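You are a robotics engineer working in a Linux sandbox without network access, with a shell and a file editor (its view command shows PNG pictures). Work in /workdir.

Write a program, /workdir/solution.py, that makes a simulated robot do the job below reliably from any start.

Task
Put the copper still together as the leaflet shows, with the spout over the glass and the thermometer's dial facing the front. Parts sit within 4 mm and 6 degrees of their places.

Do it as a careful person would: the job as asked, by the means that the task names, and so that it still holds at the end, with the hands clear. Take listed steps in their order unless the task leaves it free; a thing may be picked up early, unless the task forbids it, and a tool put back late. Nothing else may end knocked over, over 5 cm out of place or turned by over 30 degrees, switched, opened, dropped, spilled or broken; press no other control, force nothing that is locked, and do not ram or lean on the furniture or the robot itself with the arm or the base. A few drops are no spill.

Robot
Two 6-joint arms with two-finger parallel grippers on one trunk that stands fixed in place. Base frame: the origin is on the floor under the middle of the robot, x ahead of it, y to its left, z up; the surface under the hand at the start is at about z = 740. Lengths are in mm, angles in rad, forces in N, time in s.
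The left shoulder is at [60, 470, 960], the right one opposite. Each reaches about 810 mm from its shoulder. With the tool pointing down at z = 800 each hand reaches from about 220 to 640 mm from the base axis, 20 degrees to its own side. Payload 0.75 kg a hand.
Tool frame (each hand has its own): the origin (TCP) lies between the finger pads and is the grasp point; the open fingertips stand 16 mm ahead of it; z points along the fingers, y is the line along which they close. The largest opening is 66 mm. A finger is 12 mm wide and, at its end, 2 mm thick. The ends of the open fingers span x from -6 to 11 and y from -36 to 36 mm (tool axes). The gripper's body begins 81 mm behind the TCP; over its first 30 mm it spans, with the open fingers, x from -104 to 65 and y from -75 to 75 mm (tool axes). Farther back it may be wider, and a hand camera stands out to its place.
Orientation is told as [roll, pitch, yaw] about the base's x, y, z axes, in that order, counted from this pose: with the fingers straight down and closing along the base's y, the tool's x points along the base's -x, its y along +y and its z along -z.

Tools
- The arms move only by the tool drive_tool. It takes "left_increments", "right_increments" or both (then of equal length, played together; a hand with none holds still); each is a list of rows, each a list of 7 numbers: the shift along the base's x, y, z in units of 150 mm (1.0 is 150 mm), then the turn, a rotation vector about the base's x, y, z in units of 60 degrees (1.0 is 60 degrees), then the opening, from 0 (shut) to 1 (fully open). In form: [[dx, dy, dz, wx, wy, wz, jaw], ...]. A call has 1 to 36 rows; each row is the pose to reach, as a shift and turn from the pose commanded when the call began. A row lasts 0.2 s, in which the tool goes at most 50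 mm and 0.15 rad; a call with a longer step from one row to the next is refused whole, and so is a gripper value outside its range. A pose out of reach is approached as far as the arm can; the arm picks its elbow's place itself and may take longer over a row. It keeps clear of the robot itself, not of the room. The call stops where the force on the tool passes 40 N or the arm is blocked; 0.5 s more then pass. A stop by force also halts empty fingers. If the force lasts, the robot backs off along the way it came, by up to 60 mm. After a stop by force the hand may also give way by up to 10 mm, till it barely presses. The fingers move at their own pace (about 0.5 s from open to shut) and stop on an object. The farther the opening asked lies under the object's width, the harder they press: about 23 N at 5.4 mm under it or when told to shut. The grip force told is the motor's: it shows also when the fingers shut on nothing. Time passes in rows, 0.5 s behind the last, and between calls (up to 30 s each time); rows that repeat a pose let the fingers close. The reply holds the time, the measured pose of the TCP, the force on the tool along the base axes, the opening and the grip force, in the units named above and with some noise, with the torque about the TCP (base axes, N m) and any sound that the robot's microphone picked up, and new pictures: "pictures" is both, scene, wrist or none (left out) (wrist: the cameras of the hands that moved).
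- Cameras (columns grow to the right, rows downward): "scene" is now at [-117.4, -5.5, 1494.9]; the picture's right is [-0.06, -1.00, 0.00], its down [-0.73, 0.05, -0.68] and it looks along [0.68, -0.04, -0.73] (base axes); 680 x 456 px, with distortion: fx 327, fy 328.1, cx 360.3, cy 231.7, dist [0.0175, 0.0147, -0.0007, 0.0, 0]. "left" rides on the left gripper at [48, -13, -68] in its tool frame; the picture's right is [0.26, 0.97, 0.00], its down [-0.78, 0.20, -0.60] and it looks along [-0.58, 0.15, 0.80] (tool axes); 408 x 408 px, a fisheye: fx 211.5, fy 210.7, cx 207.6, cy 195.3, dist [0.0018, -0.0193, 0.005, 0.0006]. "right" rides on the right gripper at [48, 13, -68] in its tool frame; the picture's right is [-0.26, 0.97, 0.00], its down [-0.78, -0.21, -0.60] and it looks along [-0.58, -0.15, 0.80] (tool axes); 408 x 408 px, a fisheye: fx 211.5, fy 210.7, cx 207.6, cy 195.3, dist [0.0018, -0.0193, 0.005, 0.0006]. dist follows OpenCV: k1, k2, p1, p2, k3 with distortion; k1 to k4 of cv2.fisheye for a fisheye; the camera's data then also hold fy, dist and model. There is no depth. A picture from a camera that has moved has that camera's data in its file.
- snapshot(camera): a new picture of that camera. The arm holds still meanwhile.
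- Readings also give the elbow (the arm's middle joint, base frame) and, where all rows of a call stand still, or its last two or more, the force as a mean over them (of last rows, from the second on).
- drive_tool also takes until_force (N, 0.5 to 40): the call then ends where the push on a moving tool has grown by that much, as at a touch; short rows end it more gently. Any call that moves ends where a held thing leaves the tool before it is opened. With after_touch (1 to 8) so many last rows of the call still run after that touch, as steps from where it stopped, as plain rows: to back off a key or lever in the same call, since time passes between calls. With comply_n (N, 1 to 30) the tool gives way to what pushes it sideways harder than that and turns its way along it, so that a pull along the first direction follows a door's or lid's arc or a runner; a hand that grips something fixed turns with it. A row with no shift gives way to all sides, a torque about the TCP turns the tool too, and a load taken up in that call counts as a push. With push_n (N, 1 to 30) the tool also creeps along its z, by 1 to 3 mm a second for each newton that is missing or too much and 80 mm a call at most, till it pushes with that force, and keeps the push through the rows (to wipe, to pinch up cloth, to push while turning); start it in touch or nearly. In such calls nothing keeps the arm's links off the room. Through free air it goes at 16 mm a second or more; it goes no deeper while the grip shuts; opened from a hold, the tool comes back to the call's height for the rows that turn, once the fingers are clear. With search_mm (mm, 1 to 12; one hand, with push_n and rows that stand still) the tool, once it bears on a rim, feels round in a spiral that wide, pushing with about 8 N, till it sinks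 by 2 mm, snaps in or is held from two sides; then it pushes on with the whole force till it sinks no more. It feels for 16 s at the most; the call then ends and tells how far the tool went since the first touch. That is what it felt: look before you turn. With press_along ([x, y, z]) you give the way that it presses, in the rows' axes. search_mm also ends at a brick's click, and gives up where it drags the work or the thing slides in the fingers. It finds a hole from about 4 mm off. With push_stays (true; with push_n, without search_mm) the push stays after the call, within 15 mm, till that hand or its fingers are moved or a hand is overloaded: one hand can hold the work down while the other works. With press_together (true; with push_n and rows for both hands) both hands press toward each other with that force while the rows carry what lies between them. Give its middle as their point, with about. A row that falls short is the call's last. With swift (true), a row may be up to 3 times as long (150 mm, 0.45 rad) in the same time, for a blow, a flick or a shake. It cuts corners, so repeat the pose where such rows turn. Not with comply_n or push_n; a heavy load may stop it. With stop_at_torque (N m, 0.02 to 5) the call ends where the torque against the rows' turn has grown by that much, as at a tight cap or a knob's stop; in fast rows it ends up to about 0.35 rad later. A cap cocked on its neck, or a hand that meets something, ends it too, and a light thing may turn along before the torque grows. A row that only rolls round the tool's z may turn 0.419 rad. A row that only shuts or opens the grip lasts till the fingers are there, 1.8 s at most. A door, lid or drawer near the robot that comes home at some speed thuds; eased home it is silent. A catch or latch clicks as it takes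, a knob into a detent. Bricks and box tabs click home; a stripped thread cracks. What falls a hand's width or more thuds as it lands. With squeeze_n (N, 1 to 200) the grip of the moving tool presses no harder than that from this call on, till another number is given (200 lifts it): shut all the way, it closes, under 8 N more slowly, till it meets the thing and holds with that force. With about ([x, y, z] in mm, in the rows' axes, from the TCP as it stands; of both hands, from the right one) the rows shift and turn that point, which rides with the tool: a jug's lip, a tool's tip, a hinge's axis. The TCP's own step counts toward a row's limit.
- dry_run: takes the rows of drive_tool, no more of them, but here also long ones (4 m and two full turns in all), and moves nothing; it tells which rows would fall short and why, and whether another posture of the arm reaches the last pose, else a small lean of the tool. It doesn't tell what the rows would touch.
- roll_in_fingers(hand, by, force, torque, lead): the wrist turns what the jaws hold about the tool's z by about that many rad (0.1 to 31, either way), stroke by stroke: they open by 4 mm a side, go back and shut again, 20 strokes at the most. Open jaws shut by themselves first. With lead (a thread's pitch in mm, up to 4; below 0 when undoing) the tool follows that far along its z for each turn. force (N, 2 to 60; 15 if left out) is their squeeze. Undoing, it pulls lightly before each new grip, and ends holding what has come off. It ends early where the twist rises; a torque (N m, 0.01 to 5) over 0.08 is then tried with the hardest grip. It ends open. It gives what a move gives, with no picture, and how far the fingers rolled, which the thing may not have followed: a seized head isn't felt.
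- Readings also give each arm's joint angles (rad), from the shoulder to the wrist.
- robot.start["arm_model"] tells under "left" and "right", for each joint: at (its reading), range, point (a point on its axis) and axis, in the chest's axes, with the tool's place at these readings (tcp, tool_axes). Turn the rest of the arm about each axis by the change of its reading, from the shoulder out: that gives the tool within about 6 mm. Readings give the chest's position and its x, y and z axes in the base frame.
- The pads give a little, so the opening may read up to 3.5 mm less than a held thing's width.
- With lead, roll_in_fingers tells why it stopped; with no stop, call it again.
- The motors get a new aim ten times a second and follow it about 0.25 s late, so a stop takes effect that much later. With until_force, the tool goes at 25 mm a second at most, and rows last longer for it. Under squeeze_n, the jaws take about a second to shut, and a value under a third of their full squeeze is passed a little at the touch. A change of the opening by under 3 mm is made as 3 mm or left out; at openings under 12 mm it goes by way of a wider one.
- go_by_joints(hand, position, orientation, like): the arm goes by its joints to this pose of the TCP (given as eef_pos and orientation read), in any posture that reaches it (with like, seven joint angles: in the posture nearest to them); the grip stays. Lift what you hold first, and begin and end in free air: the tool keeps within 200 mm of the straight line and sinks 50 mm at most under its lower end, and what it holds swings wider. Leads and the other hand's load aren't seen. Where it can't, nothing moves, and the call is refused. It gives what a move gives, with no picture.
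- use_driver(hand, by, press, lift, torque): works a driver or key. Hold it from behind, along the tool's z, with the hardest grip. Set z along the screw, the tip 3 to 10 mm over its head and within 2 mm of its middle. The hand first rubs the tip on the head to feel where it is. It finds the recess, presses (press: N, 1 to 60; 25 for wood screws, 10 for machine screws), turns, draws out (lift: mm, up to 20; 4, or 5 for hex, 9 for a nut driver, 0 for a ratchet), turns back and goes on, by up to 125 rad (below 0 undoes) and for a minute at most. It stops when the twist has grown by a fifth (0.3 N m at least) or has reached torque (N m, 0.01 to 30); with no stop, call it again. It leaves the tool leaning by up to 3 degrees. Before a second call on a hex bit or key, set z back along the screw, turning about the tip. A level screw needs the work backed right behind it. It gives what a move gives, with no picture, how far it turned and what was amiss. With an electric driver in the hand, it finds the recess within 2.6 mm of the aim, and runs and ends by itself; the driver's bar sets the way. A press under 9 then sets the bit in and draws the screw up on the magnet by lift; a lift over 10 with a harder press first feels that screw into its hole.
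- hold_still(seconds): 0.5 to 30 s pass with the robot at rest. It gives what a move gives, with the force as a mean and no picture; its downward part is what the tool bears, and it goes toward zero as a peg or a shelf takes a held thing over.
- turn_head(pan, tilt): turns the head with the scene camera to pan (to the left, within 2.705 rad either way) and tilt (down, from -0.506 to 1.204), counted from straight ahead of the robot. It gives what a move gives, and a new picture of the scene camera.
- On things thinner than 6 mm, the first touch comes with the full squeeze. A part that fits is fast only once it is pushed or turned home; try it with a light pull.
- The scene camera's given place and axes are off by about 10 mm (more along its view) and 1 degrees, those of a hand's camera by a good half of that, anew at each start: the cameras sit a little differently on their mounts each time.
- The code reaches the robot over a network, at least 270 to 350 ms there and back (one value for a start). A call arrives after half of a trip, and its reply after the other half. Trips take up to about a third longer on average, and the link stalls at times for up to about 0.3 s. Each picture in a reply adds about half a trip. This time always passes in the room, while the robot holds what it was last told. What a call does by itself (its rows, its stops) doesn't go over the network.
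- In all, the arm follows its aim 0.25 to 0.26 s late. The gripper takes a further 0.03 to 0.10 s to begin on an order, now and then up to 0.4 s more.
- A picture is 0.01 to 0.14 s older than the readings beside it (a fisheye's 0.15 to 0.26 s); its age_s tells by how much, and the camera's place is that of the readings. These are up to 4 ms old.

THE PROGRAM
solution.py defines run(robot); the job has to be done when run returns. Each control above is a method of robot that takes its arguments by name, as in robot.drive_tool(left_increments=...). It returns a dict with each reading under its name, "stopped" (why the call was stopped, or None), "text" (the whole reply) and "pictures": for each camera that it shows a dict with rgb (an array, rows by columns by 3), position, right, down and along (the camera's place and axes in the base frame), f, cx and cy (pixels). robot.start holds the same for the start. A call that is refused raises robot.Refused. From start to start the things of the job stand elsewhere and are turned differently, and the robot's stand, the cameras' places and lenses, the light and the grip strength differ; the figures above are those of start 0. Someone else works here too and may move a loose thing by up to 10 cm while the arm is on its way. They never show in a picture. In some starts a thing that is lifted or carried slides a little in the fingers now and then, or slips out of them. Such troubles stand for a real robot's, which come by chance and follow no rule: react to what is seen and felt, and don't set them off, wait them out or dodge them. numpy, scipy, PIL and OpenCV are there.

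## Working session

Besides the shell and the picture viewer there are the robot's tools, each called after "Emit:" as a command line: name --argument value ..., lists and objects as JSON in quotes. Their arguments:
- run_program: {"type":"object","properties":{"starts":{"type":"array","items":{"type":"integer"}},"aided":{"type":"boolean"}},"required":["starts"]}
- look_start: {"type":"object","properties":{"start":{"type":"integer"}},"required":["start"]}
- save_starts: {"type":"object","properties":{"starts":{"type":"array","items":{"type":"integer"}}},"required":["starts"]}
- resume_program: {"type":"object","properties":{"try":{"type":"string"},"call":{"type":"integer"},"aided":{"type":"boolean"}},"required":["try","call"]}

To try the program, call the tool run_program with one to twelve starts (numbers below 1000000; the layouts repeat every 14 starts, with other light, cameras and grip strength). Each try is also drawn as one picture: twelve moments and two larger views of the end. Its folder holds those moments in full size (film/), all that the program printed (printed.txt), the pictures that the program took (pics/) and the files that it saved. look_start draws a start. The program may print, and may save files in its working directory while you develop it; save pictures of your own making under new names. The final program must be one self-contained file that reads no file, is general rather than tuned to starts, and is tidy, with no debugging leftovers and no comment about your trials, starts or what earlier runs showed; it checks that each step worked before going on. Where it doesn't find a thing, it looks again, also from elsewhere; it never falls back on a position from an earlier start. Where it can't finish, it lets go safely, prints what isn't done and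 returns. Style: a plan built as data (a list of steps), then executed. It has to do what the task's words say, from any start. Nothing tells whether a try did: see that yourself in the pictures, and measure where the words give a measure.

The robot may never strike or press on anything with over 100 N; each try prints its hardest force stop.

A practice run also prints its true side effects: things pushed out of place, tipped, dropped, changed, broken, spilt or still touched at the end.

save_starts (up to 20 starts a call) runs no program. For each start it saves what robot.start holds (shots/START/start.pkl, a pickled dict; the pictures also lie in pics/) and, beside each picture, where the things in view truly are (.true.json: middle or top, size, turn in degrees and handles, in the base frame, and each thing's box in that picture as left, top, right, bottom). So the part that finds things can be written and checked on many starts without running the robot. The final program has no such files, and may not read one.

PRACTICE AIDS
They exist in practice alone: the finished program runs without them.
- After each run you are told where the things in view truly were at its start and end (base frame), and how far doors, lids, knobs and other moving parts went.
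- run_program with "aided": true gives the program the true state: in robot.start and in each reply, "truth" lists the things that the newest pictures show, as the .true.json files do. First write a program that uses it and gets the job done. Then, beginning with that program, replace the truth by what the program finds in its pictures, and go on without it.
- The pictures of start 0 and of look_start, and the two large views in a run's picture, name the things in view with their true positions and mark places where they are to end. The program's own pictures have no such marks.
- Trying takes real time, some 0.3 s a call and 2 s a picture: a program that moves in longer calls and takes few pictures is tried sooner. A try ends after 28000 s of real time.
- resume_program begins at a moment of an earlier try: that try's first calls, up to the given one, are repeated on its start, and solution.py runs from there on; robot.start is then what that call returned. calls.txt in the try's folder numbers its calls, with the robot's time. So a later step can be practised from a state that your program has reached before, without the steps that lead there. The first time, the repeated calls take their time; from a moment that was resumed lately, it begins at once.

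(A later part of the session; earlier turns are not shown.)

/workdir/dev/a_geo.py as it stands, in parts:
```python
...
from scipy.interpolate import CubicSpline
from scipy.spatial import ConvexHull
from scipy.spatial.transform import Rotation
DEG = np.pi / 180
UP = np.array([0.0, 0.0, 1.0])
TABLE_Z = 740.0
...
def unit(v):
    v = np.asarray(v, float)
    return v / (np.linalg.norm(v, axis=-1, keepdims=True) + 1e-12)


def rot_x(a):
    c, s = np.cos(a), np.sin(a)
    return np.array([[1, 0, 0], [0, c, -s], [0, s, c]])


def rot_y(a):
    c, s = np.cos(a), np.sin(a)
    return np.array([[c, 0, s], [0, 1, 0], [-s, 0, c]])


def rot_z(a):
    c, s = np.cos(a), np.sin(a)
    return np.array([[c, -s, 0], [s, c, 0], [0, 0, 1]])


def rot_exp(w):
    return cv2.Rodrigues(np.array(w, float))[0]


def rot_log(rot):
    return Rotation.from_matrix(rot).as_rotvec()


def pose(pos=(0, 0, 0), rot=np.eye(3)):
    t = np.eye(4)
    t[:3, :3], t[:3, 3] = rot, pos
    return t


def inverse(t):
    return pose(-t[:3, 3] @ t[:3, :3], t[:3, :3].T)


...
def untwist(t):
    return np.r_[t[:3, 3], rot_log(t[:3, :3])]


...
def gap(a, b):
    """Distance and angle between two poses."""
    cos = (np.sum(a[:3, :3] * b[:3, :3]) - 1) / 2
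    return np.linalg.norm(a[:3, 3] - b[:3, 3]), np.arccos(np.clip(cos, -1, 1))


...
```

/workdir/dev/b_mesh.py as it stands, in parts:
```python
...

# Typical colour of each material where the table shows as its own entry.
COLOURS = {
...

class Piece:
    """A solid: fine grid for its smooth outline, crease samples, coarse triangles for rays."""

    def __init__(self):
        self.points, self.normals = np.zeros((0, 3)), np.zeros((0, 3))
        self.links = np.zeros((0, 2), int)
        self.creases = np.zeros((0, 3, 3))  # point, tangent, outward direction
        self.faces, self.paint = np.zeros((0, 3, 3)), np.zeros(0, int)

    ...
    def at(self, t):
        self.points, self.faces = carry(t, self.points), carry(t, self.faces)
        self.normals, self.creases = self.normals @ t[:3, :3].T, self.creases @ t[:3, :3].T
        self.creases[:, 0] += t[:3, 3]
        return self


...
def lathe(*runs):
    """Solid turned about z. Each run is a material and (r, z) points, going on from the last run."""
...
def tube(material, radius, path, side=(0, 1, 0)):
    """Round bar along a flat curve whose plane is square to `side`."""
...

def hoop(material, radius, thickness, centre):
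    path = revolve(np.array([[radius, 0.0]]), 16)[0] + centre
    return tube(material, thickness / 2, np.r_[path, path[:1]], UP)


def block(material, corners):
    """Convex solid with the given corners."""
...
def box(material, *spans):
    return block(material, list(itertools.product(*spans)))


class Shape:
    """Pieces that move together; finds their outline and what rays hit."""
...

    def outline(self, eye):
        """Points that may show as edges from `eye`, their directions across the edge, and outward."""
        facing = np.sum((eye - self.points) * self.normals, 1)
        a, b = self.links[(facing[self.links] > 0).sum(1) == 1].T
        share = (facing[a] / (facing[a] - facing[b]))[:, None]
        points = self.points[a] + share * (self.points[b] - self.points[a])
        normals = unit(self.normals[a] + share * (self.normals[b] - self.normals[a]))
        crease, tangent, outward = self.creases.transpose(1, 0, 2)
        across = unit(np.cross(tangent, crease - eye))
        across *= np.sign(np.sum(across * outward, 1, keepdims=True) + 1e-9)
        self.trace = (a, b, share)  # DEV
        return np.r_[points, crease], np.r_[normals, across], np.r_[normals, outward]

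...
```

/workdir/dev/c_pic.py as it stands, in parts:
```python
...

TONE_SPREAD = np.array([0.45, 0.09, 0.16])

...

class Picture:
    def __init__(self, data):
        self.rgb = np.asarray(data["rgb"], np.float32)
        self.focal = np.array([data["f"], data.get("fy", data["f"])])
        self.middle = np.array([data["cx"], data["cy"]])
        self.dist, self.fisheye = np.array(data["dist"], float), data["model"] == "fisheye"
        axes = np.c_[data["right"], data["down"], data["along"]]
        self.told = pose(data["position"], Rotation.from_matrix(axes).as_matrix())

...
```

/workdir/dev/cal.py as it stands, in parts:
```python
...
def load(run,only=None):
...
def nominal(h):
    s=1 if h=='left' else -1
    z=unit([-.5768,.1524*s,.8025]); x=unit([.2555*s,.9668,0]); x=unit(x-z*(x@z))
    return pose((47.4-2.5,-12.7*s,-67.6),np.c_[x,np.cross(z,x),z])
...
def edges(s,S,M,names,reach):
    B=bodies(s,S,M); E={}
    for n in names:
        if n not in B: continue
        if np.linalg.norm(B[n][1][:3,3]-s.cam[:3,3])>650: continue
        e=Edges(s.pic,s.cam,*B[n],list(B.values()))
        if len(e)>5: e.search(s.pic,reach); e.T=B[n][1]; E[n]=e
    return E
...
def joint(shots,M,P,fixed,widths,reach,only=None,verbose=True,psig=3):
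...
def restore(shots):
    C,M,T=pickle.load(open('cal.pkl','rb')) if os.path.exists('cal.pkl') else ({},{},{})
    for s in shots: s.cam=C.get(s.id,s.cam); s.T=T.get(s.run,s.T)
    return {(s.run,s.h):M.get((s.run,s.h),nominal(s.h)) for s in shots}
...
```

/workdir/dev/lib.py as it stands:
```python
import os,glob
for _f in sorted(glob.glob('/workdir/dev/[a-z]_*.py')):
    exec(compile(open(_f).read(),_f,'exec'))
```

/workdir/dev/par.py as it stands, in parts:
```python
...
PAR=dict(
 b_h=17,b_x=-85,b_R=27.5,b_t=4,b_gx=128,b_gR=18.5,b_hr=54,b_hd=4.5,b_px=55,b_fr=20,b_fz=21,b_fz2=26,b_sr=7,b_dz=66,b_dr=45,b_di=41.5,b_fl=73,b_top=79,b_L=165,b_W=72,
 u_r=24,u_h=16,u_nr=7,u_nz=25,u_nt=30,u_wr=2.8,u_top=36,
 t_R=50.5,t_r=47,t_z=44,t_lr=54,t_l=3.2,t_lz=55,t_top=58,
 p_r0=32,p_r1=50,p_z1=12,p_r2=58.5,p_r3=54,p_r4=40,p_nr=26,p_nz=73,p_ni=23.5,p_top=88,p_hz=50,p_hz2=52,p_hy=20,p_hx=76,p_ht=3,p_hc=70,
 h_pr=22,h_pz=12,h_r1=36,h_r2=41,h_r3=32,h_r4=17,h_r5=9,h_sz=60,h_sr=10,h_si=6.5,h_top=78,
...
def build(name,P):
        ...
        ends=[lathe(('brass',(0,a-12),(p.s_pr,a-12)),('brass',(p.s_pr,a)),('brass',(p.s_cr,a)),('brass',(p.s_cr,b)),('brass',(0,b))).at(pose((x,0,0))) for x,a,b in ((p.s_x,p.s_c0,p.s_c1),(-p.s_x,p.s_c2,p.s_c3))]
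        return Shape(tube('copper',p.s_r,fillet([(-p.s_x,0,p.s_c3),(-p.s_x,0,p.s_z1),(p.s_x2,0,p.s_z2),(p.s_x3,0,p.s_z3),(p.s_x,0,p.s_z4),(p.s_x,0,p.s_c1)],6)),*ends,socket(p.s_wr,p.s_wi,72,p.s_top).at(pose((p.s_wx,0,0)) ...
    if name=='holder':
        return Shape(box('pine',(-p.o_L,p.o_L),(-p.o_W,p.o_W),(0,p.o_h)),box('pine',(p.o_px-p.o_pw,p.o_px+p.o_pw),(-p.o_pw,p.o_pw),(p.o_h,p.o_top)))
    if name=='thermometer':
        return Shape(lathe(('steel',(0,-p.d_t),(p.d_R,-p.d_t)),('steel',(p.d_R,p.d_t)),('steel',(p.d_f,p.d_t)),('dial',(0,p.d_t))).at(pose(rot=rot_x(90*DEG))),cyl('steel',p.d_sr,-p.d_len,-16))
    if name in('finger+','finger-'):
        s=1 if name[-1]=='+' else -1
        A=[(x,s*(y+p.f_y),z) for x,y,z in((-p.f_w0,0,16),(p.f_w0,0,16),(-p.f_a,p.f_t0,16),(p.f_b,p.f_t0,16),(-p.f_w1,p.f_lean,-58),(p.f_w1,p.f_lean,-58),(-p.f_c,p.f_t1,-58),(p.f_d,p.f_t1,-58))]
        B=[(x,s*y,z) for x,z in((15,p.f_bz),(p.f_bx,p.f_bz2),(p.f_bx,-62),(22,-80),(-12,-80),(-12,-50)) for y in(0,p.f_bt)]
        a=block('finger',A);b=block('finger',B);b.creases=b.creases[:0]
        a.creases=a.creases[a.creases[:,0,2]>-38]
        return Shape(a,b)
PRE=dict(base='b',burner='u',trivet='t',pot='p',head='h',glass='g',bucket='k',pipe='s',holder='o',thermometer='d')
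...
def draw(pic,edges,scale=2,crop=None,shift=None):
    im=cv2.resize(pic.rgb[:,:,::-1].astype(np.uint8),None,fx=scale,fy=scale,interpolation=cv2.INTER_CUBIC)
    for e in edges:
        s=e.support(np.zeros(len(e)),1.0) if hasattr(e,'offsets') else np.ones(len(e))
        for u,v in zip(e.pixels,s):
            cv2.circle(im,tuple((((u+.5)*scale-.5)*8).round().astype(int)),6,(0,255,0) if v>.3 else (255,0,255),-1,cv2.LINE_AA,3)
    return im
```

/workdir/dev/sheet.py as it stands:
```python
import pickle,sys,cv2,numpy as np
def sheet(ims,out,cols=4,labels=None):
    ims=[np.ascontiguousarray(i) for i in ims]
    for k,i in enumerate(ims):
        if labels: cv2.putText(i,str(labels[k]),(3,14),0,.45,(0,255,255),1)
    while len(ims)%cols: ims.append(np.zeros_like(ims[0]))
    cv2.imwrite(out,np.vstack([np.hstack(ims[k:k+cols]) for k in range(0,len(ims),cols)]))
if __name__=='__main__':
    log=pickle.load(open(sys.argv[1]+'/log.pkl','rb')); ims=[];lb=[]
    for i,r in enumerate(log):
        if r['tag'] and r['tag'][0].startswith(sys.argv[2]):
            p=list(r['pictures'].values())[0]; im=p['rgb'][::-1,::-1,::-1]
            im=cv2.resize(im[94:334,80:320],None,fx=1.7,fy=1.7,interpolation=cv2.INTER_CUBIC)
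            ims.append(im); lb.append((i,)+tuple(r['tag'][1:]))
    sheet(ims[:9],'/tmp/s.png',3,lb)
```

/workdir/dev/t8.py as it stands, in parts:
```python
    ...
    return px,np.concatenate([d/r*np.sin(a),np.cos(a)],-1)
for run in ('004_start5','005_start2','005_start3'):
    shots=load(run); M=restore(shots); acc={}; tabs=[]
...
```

```bash
cd /workdir/dev; python - <<'E'
import re
s=open('par.py').read()
s=s.replace("(-p.f_w1,p.f_lean,-58),(p.f_w1,p.f_lean,-58)","(-p.f_w1,p.f_lean,-58),(p.f_w2,p.f_lean,-58)")
open('par.py','w').write(s)
E
cat > t10.py <<'E'
from cal import *
shots=[s for run in('005_start2','005_start3') for s in load(run) if s.tag and s.tag[0]=='jaw']
print([(s.id,s.w) for s in shots])
M=restore(shots); P=dict(PAR); P.update(f_w2=19,f_w1=22,f_a=5.5,f_b=5.5,f_w0=5.5)
for s in shots: s.T={}
fixed=[k for k in P if k[0]=='f' and k not in('f_w0','f_w1','f_w2','f_lean','f_t1','f_a','f_b','f_c','f_d','f_y')]
for reach in (8,5,4,4): joint(shots,M,P,fixed,np.geomspace(reach*.4,.8,6),reach,only='f')
print({k:v for k,v in P.items() if k[0]=='f'})
for k in M: print(k,untwist(inverse(nominal(k[1]))@M[k])*[1,1,1,57,57,57])
S={n:build(n,P) for n in PRE}
ims=[draw(s.pic,edges(s,S,M,['finger+','finger-'],4).values(),2)[::-1,::-1][300:816,58:758] for s in shots[:12:2]]
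sheet(ims,'../pics/s.png',2)
E
OPENBLAS_NUM_THREADS=1 python t10.py
```

```text
[(('005_start2', 31, 'left'), 66.0), (('005_start2', 33, 'right'), 66.0), (('005_start2', 35, 'left'), 49.9), (('005_start2', 37, 'right'), 49.9), (('005_start2', 39, 'left'), 32.9), (('005_start2', 41, 'right'), 32.9), (('005_start2', 43, 'left'), 16.1), (('005_start2', 45, 'right'), 16.1), (('005_start2', 47, 'left'), 0.0), (('005_start2', 49, 'right'), 0.0), (('005_start3', 22, 'left'), 66.0), (('005_start3', 24, 'right'), 66.0), (('005_start3', 26, 'left'), 50.0), (('005_start3', 28, 'right'), 50.0), (('005_start3', 30, 'left'), 33.0), (('005_start3', 32, 'right'), 33.0), (('005_start3', 34, 'left'), 16.0), (('005_start3', 36, 'right'), 16.0), (('005_start3', 38, 'left'), 0.0), (('005_start3', 40, 'right'), 0.0)]
{'finger+': 0.76, 'finger-': 0.74}
{'finger+': 0.76, 'finger-': 0.73}
{'finger+': 0.75, 'finger-': 0.72}
{'finger+': 0.73, 'finger-': 0.71}
{'f_w0': np.float64(5.294), 'f_w1': np.float64(31.005), 'f_t0': 2, 'f_t1': np.float64(31.321), 'f_z1': -58, 'f_bz': -44, 'f_bx': 28, 'f_bz2': -55, 'f_bt': 26, 'f_y': np.float64(-0.092), 'f_w2': np.float64(26.408), 'f_a': np.float64(9.039), 'f_b': np.float64(4.388), 'f_c': np.float64(19.0), 'f_d': np.float64(20.152), 'f_lean': np.float64(6.902)}
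('005_start2', 'left') [ 2.18 -1.62  5.84 -0.03  0.11  0.31]
('005_start2', 'right') [-0.86  4.57  5.36 -0.25  0.53  0.45]
('005_start3', 'left') [ 4.03  3.38  6.86  0.38  0.13 -0.03]
('005_start3', 'right') [ 0.65  0.12 11.29 -0.02  0.49  0.27]
```

View /workdir/pics/s.png

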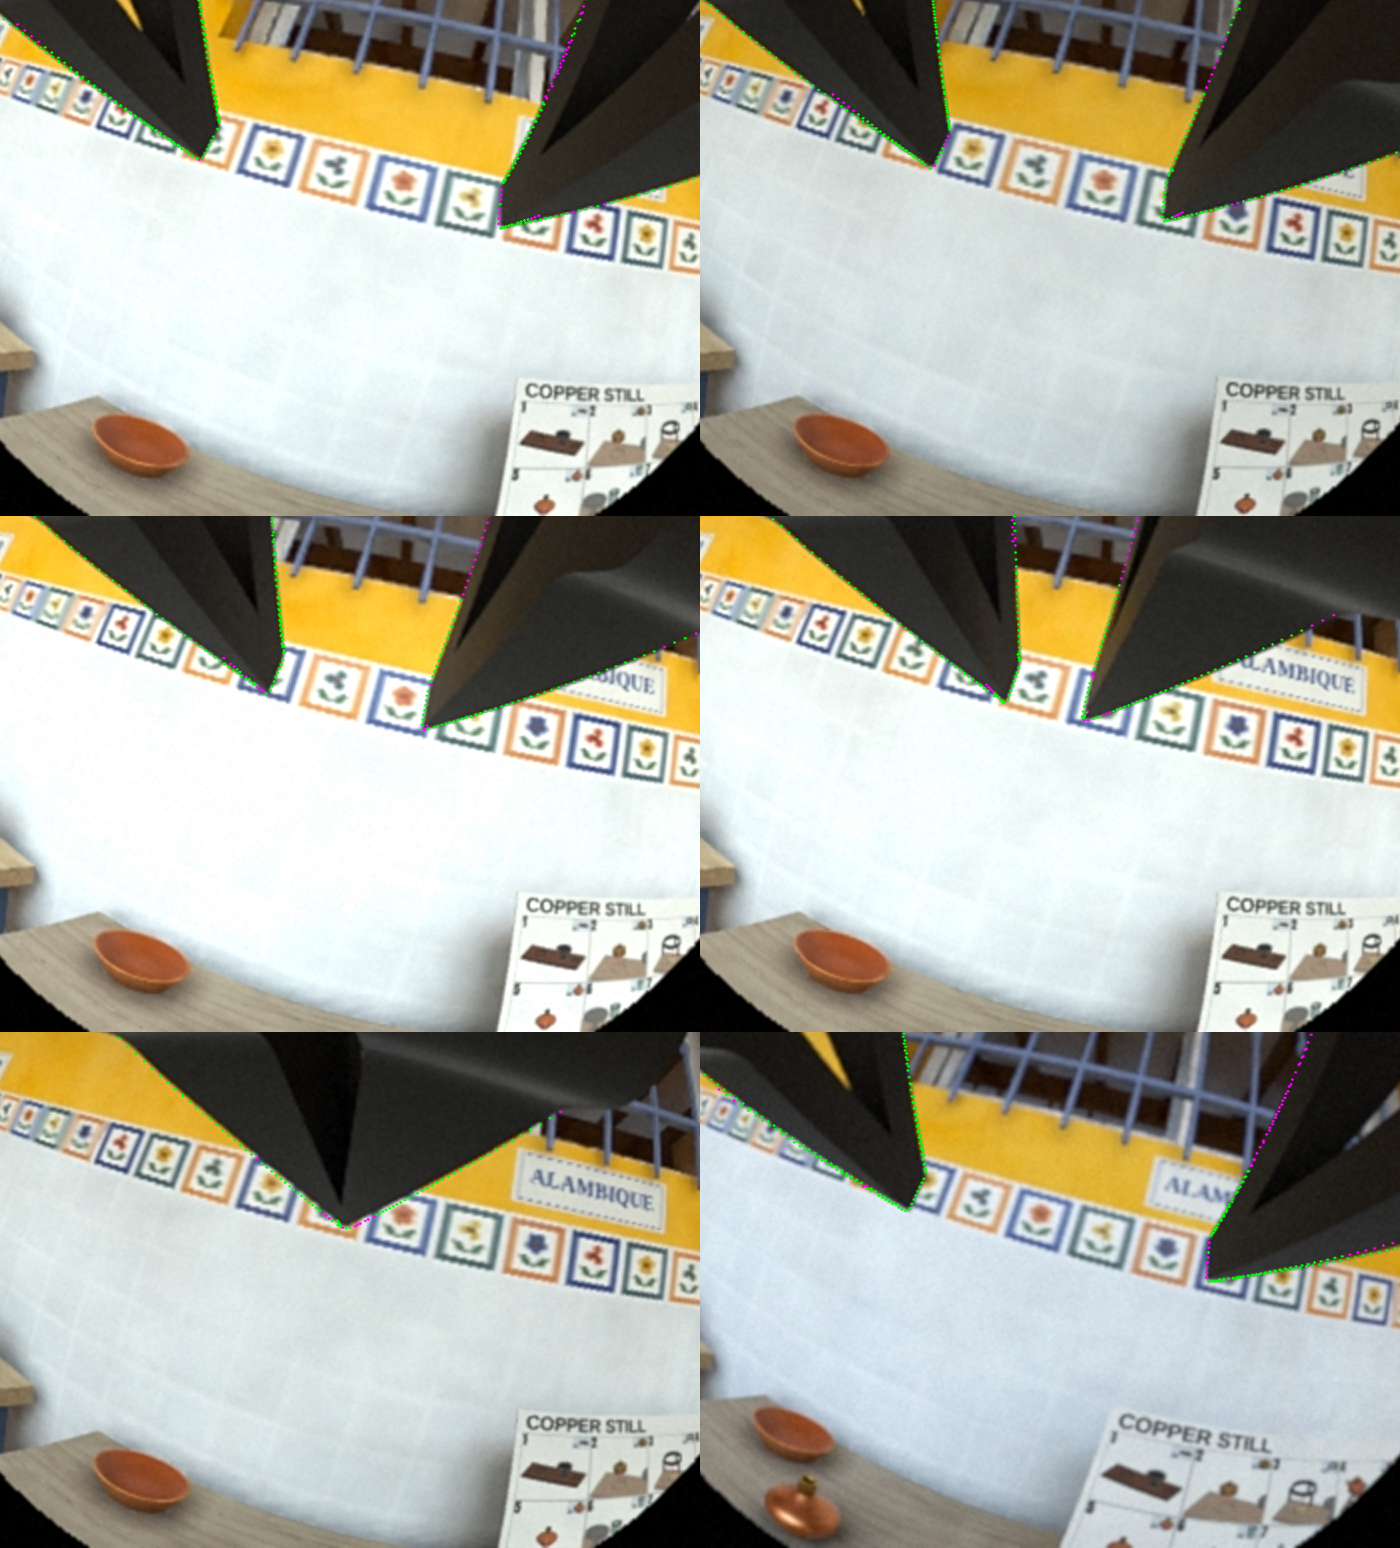

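```bash
cd /workdir/dev; mkdir -p old; cp *.py par.json old/; python - <<'E'
s=open('a_geo.py').read()
s=s.replace("from scipy.spatial import ConvexHull","from scipy.spatial import ConvexHull, cKDTree")
s+='''

def transfer(t):
    """Matrix that takes a small motion told in the frame `t` to the frame that holds it."""
    m = np.zeros((6, 6))
    m[:3, :3] = m[3:, 3:] = t[:3, :3]
    m[:3, 3:] = np.cross(t[:3, 3], t[:3, :3].T).T
    return m


def variance(shift, turn):
    """Covariance of a small motion from its spreads (mm, degrees), one or three of each."""
    return np.diag(np.r_[np.ones(3) * shift, np.ones(3) * turn * DEG] ** 2)


def thin_out(points, step):
    cells = np.floor(points / step).astype(np.int64) @ [1, 1 << 20, 1 << 40]
    return points[np.sort(np.unique(cells, return_index=True)[1])]
'''
open('a_geo.py','w').write(s)
s=open('b_mesh.py').read()
a=s.index('# Typical colour'); b=s.index('class Piece')
s=s[:a]+'''# How each material's tone (brightness and two hue measures) differs from the table's, and its spread.
LOOKS = {
    "table": ((0.0, 0.0, 0.0), (0.16, 0.025, 0.03)),
    "copper": ((-0.25, 0.45, 0.39), (0.33, 0.11, 0.12)),
    "hollow": ((-1.2, 0.78, 0.23), (0.45, 0.25, 0.2)),
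    "brass": ((-0.25, 0.23, 0.66), (0.42, 0.12, 0.16)),
    "iron": ((-1.0, -0.04, -0.1), (0.28, 0.06, 0.07)),
    "pit": ((-1.45, 0.15, 0.1), (0.3, 0.3, 0.25)),
    "walnut": ((-0.48, 0.22, 0.13), (0.15, 0.06, 0.09)),
    "pine": ((-0.03, 0.11, 0.23), (0.16, 0.035, 0.045)),
    "steel": ((-0.1, -0.03, -0.06), (0.28, 0.05, 0.06)),
    "dial": ((0.25, -0.06, -0.08), (0.2, 0.03, 0.035)),
    "glass": ((-0.25, -0.17, -0.01), (0.14, 0.05, 0.05)),
    "cobalt": ((-0.5, -0.35, -0.25), (0.25, 0.15, 0.18)),
    "robot": ((-1.05, -0.04, -0.08), (0.3, 0.05, 0.06)),
}
MATERIAL = {name: k for k, name in enumerate(LOOKS)}


'''+s[b:]
s=s.replace('''def hoop(''','''def rod(material, radius, low, high):
    return lathe((material, (0, low), (radius, low)), (material, (radius, high)), (material, (0, high)))


def socket(radius, mouth, low, top):
    return lathe(("brass", (0, low), (radius, low)), ("brass", (radius, top)), ("brass", (mouth, top)),
                 ("pit", (mouth, top - 12)), ("pit", (0, top - 12)))


def rounded(corners, radius):
    """Points along a line through the corners, bent round each of them."""
    corners, share = np.array(corners, float), np.linspace(0, 1, 5)[:, None]
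    path = [corners[0]]
    for a, b, c in zip(corners, corners[1:], corners[2:]):
        bend = b + radius * ((1 - share) ** 2 * unit(a - b) + share ** 2 * unit(c - b))
        path += [*np.linspace(path[-1], bend[0], 5)[1:-1], *bend]
    return path + [*np.linspace(path[-1], corners[-1], 5)[1:]]


def hoop(''')
s=s.replace('''    def outline(self, eye):''','''    def cloud(self, step):
        """Points spread over the surface, about `step` apart."""
        counts = np.ceil(1.5 * np.linalg.norm(self.faces - np.roll(self.faces, 1, 1), axis=2).max(1) / step)
        points = []
        for n in np.unique(counts).astype(int):
            weights = np.array([(i, j, n - i - j) for i in range(n + 1) for j in range(n + 1 - i)]) / n
            points.append((weights @ self.faces[counts == n]).reshape(-1, 3))
        return thin_out(np.concatenate(points), step)

    def outline(self, eye):''')
open('b_mesh.py','w').write(s)
s=open('c_pic.py').read()
a=s.index('TONE_SPREAD ='); b=s.index('class Picture')
s=s[:a]+'''TONE_SCALE = np.array([0.45, 0.09, 0.16])
TONES, TONE_SPREADS = np.array(list(LOOKS.values())).transpose(1, 0, 2) / TONE_SCALE


def tone(rgb):
    """Brightness and two hue measures, scaled by how much they tend to vary on one thing."""
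    r, g, b = np.moveaxis(np.log(np.maximum(rgb, 0) + 14.0), -1, 0)
    return np.stack([(r + g) / 2, r - g, g - b], -1) / TONE_SCALE.astype(np.float32)


'''+s[b:]
open('c_pic.py','w').write(s)
E
cat > d_parts.py <<'E'


# ---------------------------------------------------------------- the kit

LEG_ANGLES = np.array([90, 210, 330]) * DEG
PIN_X = 70.0


def around(angle, radius=1.0, z=0.0):
    return np.array([radius * np.cos(angle), radius * np.sin(angle), z])


def pinches(centre, axis, width, closings, beyond=7.0):
    """Grips on a bar or wall: the fingers close along each of `closings` and lean by every angle to `axis`."""
    grips = []
    for y, lean in itertools.product(unit(closings), np.arange(0, 360, 10) * DEG):
        z = rot_exp(lean * y) @ -unit(axis)
        place = pose(np.array(centre) + (beyond - FINGERTIP) * z, np.c_[np.cross(y, z), y, z])
        grips.append((place, centre, width))
    return grips


def bar_pinches(centre, axis, width, beyond=7.0):
    first = unit(np.cross(axis, (1, 0, 0) if abs(axis[0]) < 0.5 else (0, 1, 0)))
    return pinches(centre, axis, width, [rot_exp(a * unit(axis)) @ first for a in np.arange(0, 360, 15) * DEG], beyond)


class Part:
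    """A thing's shape, its symmetry about its own z, its grips, and the sides that it can rest on."""

    def __init__(self, pieces, symmetry=1, grips=(), downs=()):
        self.shape, self.symmetry = Shape(*pieces), symmetry
        self.cloud = self.shape.cloud(3.0)
        self.coarse = thin_out(self.cloud, 6.0)
        self.grips, self.holds, self.widths = (np.array([g[k] for g in grips]) for k in range(3))
        self.rests = [self.resting(down) for down in ((0, 0, -1), *downs)]

    def resting(self, down):
        rot = Rotation.align_vectors([-UP], [down])[0].as_matrix()
        return pose((0, 0, TABLE_Z - np.min(self.shape.faces @ rot[2])), rot)


def make_base():
    holes = [lathe(("pit", (0, 16.3), (4.9, 16.4)), ("pit", (0, 16.5))).at(pose(around(a, 53.2) - (85, 0, 0)))
             for a in LEG_ANGLES]
    pedestal = lathe(("iron", (0, 16.4), (24, 16.4)), ("iron", (24, 17)), ("iron", (7.3, 29.7)),
                     ("iron", (7.3, 68.7)), ("iron", (44.9, 68.7)), ("iron", (44.9, 79)),
                     ("iron", (41.5, 79)), ("iron", (41.5, 73)), ("iron", (0, 73)))
    return Part([box("walnut", (-165, 165), (-72, 72), (0, 16.4)), *holes, pedestal.at(pose((55, 0, 0))),
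                 hoop("brass", 27.2, 4.2, (-85, 0, 18)), hoop("brass", 19.7, 4.2, (131.3, 0, 18))])


def make_burner():
    body = lathe(("brass", (0, 0), (23.8, 0)), ("brass", (23.8, 16.4)), ("brass", (7.2, 24.8)),
                 ("brass", (7.2, 28.6)), ("brass", (2.8, 28.6)), ("steel", (2.8, 36)), ("steel", (0, 36)))
    return Part([body], ROUND, bar_pinches((0, 0, 13), UP, 47.6, 5.5))


def make_trivet():
    band = lathe(("iron", (46.3, 42.4), (49.9, 42.4)), ("iron", (49.9, 58)), ("iron", (46.3, 58)),
                 ("iron", (46.3, 42.4)), ("iron", (46.4, 42.4)))
    legs = [rod("iron", 3.4, 0, 55).at(pose(around(a, 53.3))) for a in LEG_ANGLES]
    angles = (LEG_ANGLES[:, None] + np.arange(20, 101, 10) * DEG).ravel()
    grips = [g for a in angles for g in pinches(around(a, 48.1, 50), UP, 3.6, [around(a), -around(a)], 8)]
    return Part([band, *legs], 3, grips)


def make_pot():
    body = lathe(("copper", (0, 0), (36.8, 0)),
                 ("copper", (52.7, 6.7), (61, 32), (57.2, 50), (42.4, 64), (26.1, 70.2)),
                 ("copper", (26.1, 88)), ("copper", (23.3, 88)), ("hollow", (23.3, 60)), ("hollow", (0, 60)))
    loop = rounded([(50, -18.4, 44.8), (79, -18.4, 58.4), (79, 18.4, 58.4), (50, 18.4, 44.8)], 15.5)
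    handles = [tube("brass", 2.8, loop, (-13.6, 0, 29)).at(pose(rot=rot_z(a))) for a in (0, np.pi)]
    return Part([body, *handles], 2, bar_pinches((0, 0, 81), UP, 52.2))


def make_head():
    body = lathe(("copper", (0, 0), (20.8, 0)), ("copper", (20.8, 18.4)),
                 ("copper", (38.5, 20), (44, 30), (35.8, 42), (19, 52), (11.2, 60.1)))
    return Part([body, socket(10.4, 8, 60.1, 78)], ROUND, bar_pinches((0, 0, 70), UP, 20.8))


def make_glass():
    body = lathe(("glass", (0, 0), (15, 0)), ("glass", (19.4, 46)), ("glass", (17.9, 46)),
                 ("glass", (13.5, 5)), ("glass", (0, 5)))
    return Part([body, hoop("cobalt", 18.8, 2.5, (0, 0, 47.1))], ROUND, bar_pinches((0, 0, 35), UP, 36.5))


def make_bucket():
    body = lathe(("copper", (0, 0), (39.1, 0)), ("copper", (39.3, 82.3)), ("copper", (37.3, 82.3)),
                 ("hollow", (37.3, 50)), ("hollow", (0, 50)))
    spout = tube("copper", 3.3, rounded([(36, 0, 15), (71, 0, 15.5), (78, 0, 3.1)], 5))
    return Part([body, hoop("copper", 38.8, 3.5, (0, 0, 82.3)), socket(10.6, 7, 82.2, 104), spout],
                1, bar_pinches((0, 0, 95), UP, 21.2))


def make_pipe():
    bends = np.array([(-PIN_X, 0, 54), (-PIN_X, 0, 71.6), (-43.1, 0, 76.5), (53, 0, 50.4),
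                      (PIN_X, 0, 37.4), (PIN_X, 0, 17.4)])
    ends = [lathe(("brass", (0, z), (5, z)), ("brass", (5, z + 12)), ("brass", (8.8, z + 12)),
                  ("brass", (8.8, z + 17.7)), ("brass", (0, z + 17.7))).at(pose((x, 0, 0)))
            for x, z in ((PIN_X, 0), (-PIN_X, 36))]
    slope = bends[3] - bends[2]
    grips = [g for share in (0.3, 0.45) for g in bar_pinches(bends[2] + share * slope, unit(slope), 11.8, 9)]
    return Part([tube("copper", 5.9, rounded(bends, 6)), *ends, socket(6.6, 2.8, 72, 95).at(pose((-40, 0, 0)))],
                1, grips + bar_pinches((-40, 0, 89), UP, 13.2, 4), [(0, 1, 0), (0, -1, 0)])


def make_thermometer():
    case = lathe(("steel", (0, -5.8), (17, -5.8)), ("steel", (17, 5.8)), ("steel", (15.2, 5.8)), ("dial", (0, 5.8)))
    grips = pinches((0, 0, 0), UP, 11.6, [(0, 1, 0), (0, -1, 0)])
    grips += pinches((0, 0, 0), (0, 1, 0), 34, [(1, 0, 0), (-1, 0, 0)], 2.5)
    return Part([case.at(pose(rot=rot_x(90 * DEG))), rod("steel", 2.5, -34, -16)], 1, grips,
                [(0, 1, 0), (0, -1, 0), (0.89, 0, -0.46), (-0.89, 0, -0.46)])


def make_holder():
    return Part([box("pine", (-117.5, 117.5), (-32, 32), (0, 23.6)), box("pine", (-113.8, -82), (-16, 16), (23.6, 60))])


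def make_finger(side):
    """One finger, placed as it stands when the jaws are shut."""
    blade = [(-5.3, 0, 16), (5.3, 0, 16), (-8.5, 2, 16), (4.4, 2, 16),
             (-31, 6.9, -58), (26.4, 6.9, -58), (-19, 31.3, -58), (20.2, 31.3, -58)]
    root = [(x, y, z) for x, z in ((15, -44), (28, -55), (28, -62), (22, -80), (-12, -80), (-12, -50)) for y in (0, 26)]
    blade, root = (block("robot", np.array(corners) * (1, side, 1)) for corners in (blade, root))
    blade.creases, root.creases = blade.creases[blade.creases[:, 0, 2] > -38], root.creases[:0]
    return Shape(blade, root)


ROUND = 24
FINGERTIP, MAX_OPENING = 16.0, 66.0
FINGERS = {side: make_finger(side) for side in (1, -1)}
PALM = Shape(box("robot", (-106, 63), (-75, 75), (-125, -81)), box("robot", (-60, 45), (-45, 45), (-230, -125)),
             box("robot", (40, 68), (-30, 30), (-81, -72)))
KIT = {"base": make_base(), "pot": make_pot(), "bucket": make_bucket(), "head": make_head(),
       "holder": make_holder(), "trivet": make_trivet(), "burner": make_burner(), "glass": make_glass(),
       "pipe": make_pipe(), "thermometer": make_thermometer()}
E
cat > e_arm.py <<'E'


# ---------------------------------------------------------------- arms

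SHOULDER = {"left": np.array([60.0, 470.0, 960.0]), "right": np.array([60.0, -470.0, 960.0])}
JOINTS = (((0, 0, 0), 2), ((0, 0, 0), 1), ((60, 0, 300), 1), ((0, 0, 300), 2), ((0, 0, 0), 1), ((0, 0, 0), 2))
UPPER_ARM, CRANK, FOREARM, WRIST_TO_TCP = np.hypot(60, 300), np.arctan2(60, 300), 300.0, 199.7
JOINT_LOW = np.array([-2.2, -0.9, 0.42, -1.9, 0.25, -2.97])
JOINT_HIGH = np.array([2.2, 1.16, 2.7, 1.9, 2.12, 2.97])
JOINT_PLAY = np.array([3, 19, 6, 2.5, 3, 3]) * 1e-3  # how far friction keeps a joint behind its aim
FINGERS_DOWN = np.diag([-1.0, 1.0, -1.0])


def link(k, angle):
    offset, axis = JOINTS[k]
    return pose(offset, (rot_y if axis == 1 else rot_z)(angle))


def tool_at(hand, joints):
    t = pose(SHOULDER[hand])
    for k, angle in enumerate(joints):
        t = t @ link(k, angle)
    return t @ pose((0, 0, WRIST_TO_TCP))


def joints_for(hand, tools):
    """Joint angles for one or many tool poses; the elbow is straight where a pose is out of reach."""
    x, y, z = np.moveaxis(tools[..., :3, 3] - WRIST_TO_TCP * tools[..., :3, 2] - SHOULDER[hand], -1, 0)
    cos = np.clip((x * x + y * y + z * z - UPPER_ARM ** 2 - FOREARM ** 2) / (2 * UPPER_ARM * FOREARM), -1, 1)
    bend, waist = np.arccos(cos), np.arctan2(y, x)
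    lean = np.arctan2(np.hypot(x, y), z) - np.arctan2(FOREARM * np.sin(bend), UPPER_ARM + FOREARM * cos)
    c, s, cp, sp = np.cos(waist), np.sin(waist), np.cos(lean + bend), np.sin(lean + bend)
    forearm = np.stack([c * cp, s * cp, -sp, -s, c, 0 * c, c * sp, s * sp, cp], -1).reshape(*c.shape, 3, 3)
    m = forearm @ tools[..., :3, :3]
    return np.stack([waist, lean - CRANK, bend + CRANK, np.arctan2(m[..., 1, 2], m[..., 0, 2]),
                     np.arccos(np.clip(m[..., 2, 2], -1, 1)), np.arctan2(m[..., 2, 1], -m[..., 2, 0])], -1)


def strain(joints):
    """Grows as joints come near their ends, and is infinite beyond them."""
    room = np.minimum(joints - JOINT_LOW, JOINT_HIGH - joints)
    cost = np.sum(np.maximum(1 - room / (0.3, 0.12, 0.4, 0.6, 0.35, 0.3), 0) ** 2, -1)
    return np.where(room.min(-1) > 0, cost, np.inf)


class Arm:
    """Drives one arm along joint paths, making up for the lag that friction gives each joint."""

    def __init__(self, robot, hand):
        self.robot, self.hand, self.opening = robot, hand, MAX_OPENING
        self.read(robot.start)
        self.play, self.sides = JOINT_PLAY.copy(), np.zeros(6)
        self.doubt = np.zeros((6, 2, 2))  # covariance of each joint's offset and play
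        self.doubt[:, 1, 1] = (0.25 * JOINT_PLAY) ** 2
        self.forget_aim()

    def read(self, reply):
        roll, pitch, yaw = reply[f"{self.hand}_orientation"]
        self.tool = pose(reply[f"{self.hand}_eef_pos"], rot_z(yaw) @ rot_y(pitch) @ rot_x(roll) @ FINGERS_DOWN)
        self.joints, self.width = joints_for(self.hand, self.tool), reply[f"{self.hand}_width"]
        self.reply = reply  # DEV

    def forget_aim(self):
        self.aim = self.tool
        self.doubt[:, 0, 0] += 0.03 ** 2

    def follow(self, path, speed=30.0, free=True, **options):
        """Goes through the joint angles of `path` at `speed` mm a row; tells whether nothing stopped it."""
        start, aims, moved = self.joints, [joints_for(self.hand, self.aim)], np.zeros(6, bool)
        last, paces = start, []
        for joints in path:
            going = np.abs(joints - last) > 0.25 * JOINT_PLAY ** 0.5 * 0.05
            self.sides, moved = np.where(going, np.sign(joints - last), self.sides), moved | going
            aims.append(np.where(going, last + self.sides * self.play, aims[-1]))
            aims.append(np.where(going, joints + self.sides * self.play, aims[-1]))
            paces += [40.0, speed]
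            last = np.where(going, joints, last)
        rows = []
        for a, b, pace in zip(aims, aims[1:], paces):
            far, turn = gap(tool_at(self.hand, a), tool_at(self.hand, b))
            count = np.ceil(max(far / pace, max(turn, np.abs(b - a).max()) / min(pace / 200, 0.13)) - 0.05)
            rows += [tool_at(self.hand, joints) for joints in np.linspace(a, b, int(count) + 1)[1:]]
        done = self.drive(rows or [self.aim], **options)
        self.doubt[:, 0, 0] += min(0.02 * np.abs(self.joints - start).max() + 0.0007, 0.01) ** 2
        if done and free:
            self.learn(moved)
        return done

    def drive(self, rows, **options):
        while rows:
            turns = [gap(self.aim, row)[1] for row in rows[:36]]
            count = next((k for k, turn in enumerate(turns) if turn > 2.8), len(turns))
            steps = [[*map(float, (row[:3, 3] - self.aim[:3, 3]) / 150),
                      *map(float, rot_log(row[:3, :3] @ self.aim[:3, :3].T) / (60 * DEG)),
                      float(self.opening / MAX_OPENING)] for row in rows[:count]]
            reply = self.robot.drive_tool(**{f"{self.hand}_increments": steps}, **options)
            self.read(reply)
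            self.aim, rows = rows[count - 1], rows[count:]
            if reply["stopped"] or "out of reach" in reply["text"]:
                note("STOP", self.hand, reply["stopped"], [t for t in reply["text"].split("\n") if "reach" in t])  # DEV
                self.forget_aim()
                return False
        return True

    def learn(self, moved):
        """Corrects the tracked aim and each joint's play from where the joints came to rest."""
        aim = joints_for(self.hand, self.aim)
        for k in np.flatnonzero(moved):
            row = np.array([1.0, self.sides[k]])
            self.doubt[k, 1, 1] += (0.02 * JOINT_PLAY[k]) ** 2
            gain = self.doubt[k] @ row / (row @ self.doubt[k] @ row + 0.002 ** 2)
            offset, play = gain * (aim[k] - self.joints[k] - self.sides[k] * self.play[k])
            self.doubt[k] -= np.outer(gain, row @ self.doubt[k])
            self.play[k] = np.clip(self.play[k] + play, 0.3 * JOINT_PLAY[k], 1.8 * JOINT_PLAY[k])
            aim[k] -= offset
        self.aim = tool_at(self.hand, aim)

    def set_jaws(self, opening, **options):
        self.opening = np.clip(opening, 0, MAX_OPENING)
        self.drive([self.aim] * 2, **options)
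E
cat > lib.py <<'E'
import os,glob
def note(*a): print(*a,flush=True)
for _f in sorted(glob.glob('/workdir/dev/[a-z]_*.py')):
    exec(compile(open(_f).read(),_f,'exec'))
E
OPENBLAS_NUM_THREADS=1 python - <<'E'
import time;t=time.time()
from lib import *
print(time.time()-t)
for n,p in KIT.items(): print(n,len(p.cloud),len(p.coarse),len(p.grips),len(p.shape.faces),[round(r[2,3]-740,1) for r in p.rests])
q=np.array([.3,.4,1.2,.5,1.1,-2]); print(joints_for('left',tool_at('left',q)))
E
```

```text
1.0840787887573242
base 15417 3863 0 1932 [np.float64(0.0)]
pot 6442 1656 864 2232 [np.float64(0.0)]
bucket 4988 1196 864 1720 [np.float64(0.0)]
head 2856 768 864 1160 [np.float64(0.0)]
holder 5390 1330 0 24 [np.float64(0.0)]
trivet 1946 422 1944 536 [np.float64(0.0)]
burner 780 184 864 448 [np.float64(0.0)]
glass 1208 256 864 800 [np.float64(0.0)]
pipe 1204 264 2592 1340 [np.float64(0.0), np.float64(8.8), np.float64(8.8)]
thermometer 360 84 144 328 [np.float64(34.0), np.float64(5.8), np.float64(5.8), np.float64(17.8), np.float64(17.8)]
[ 0.3  0.4  1.2  0.5  1.1 -2. ]
```

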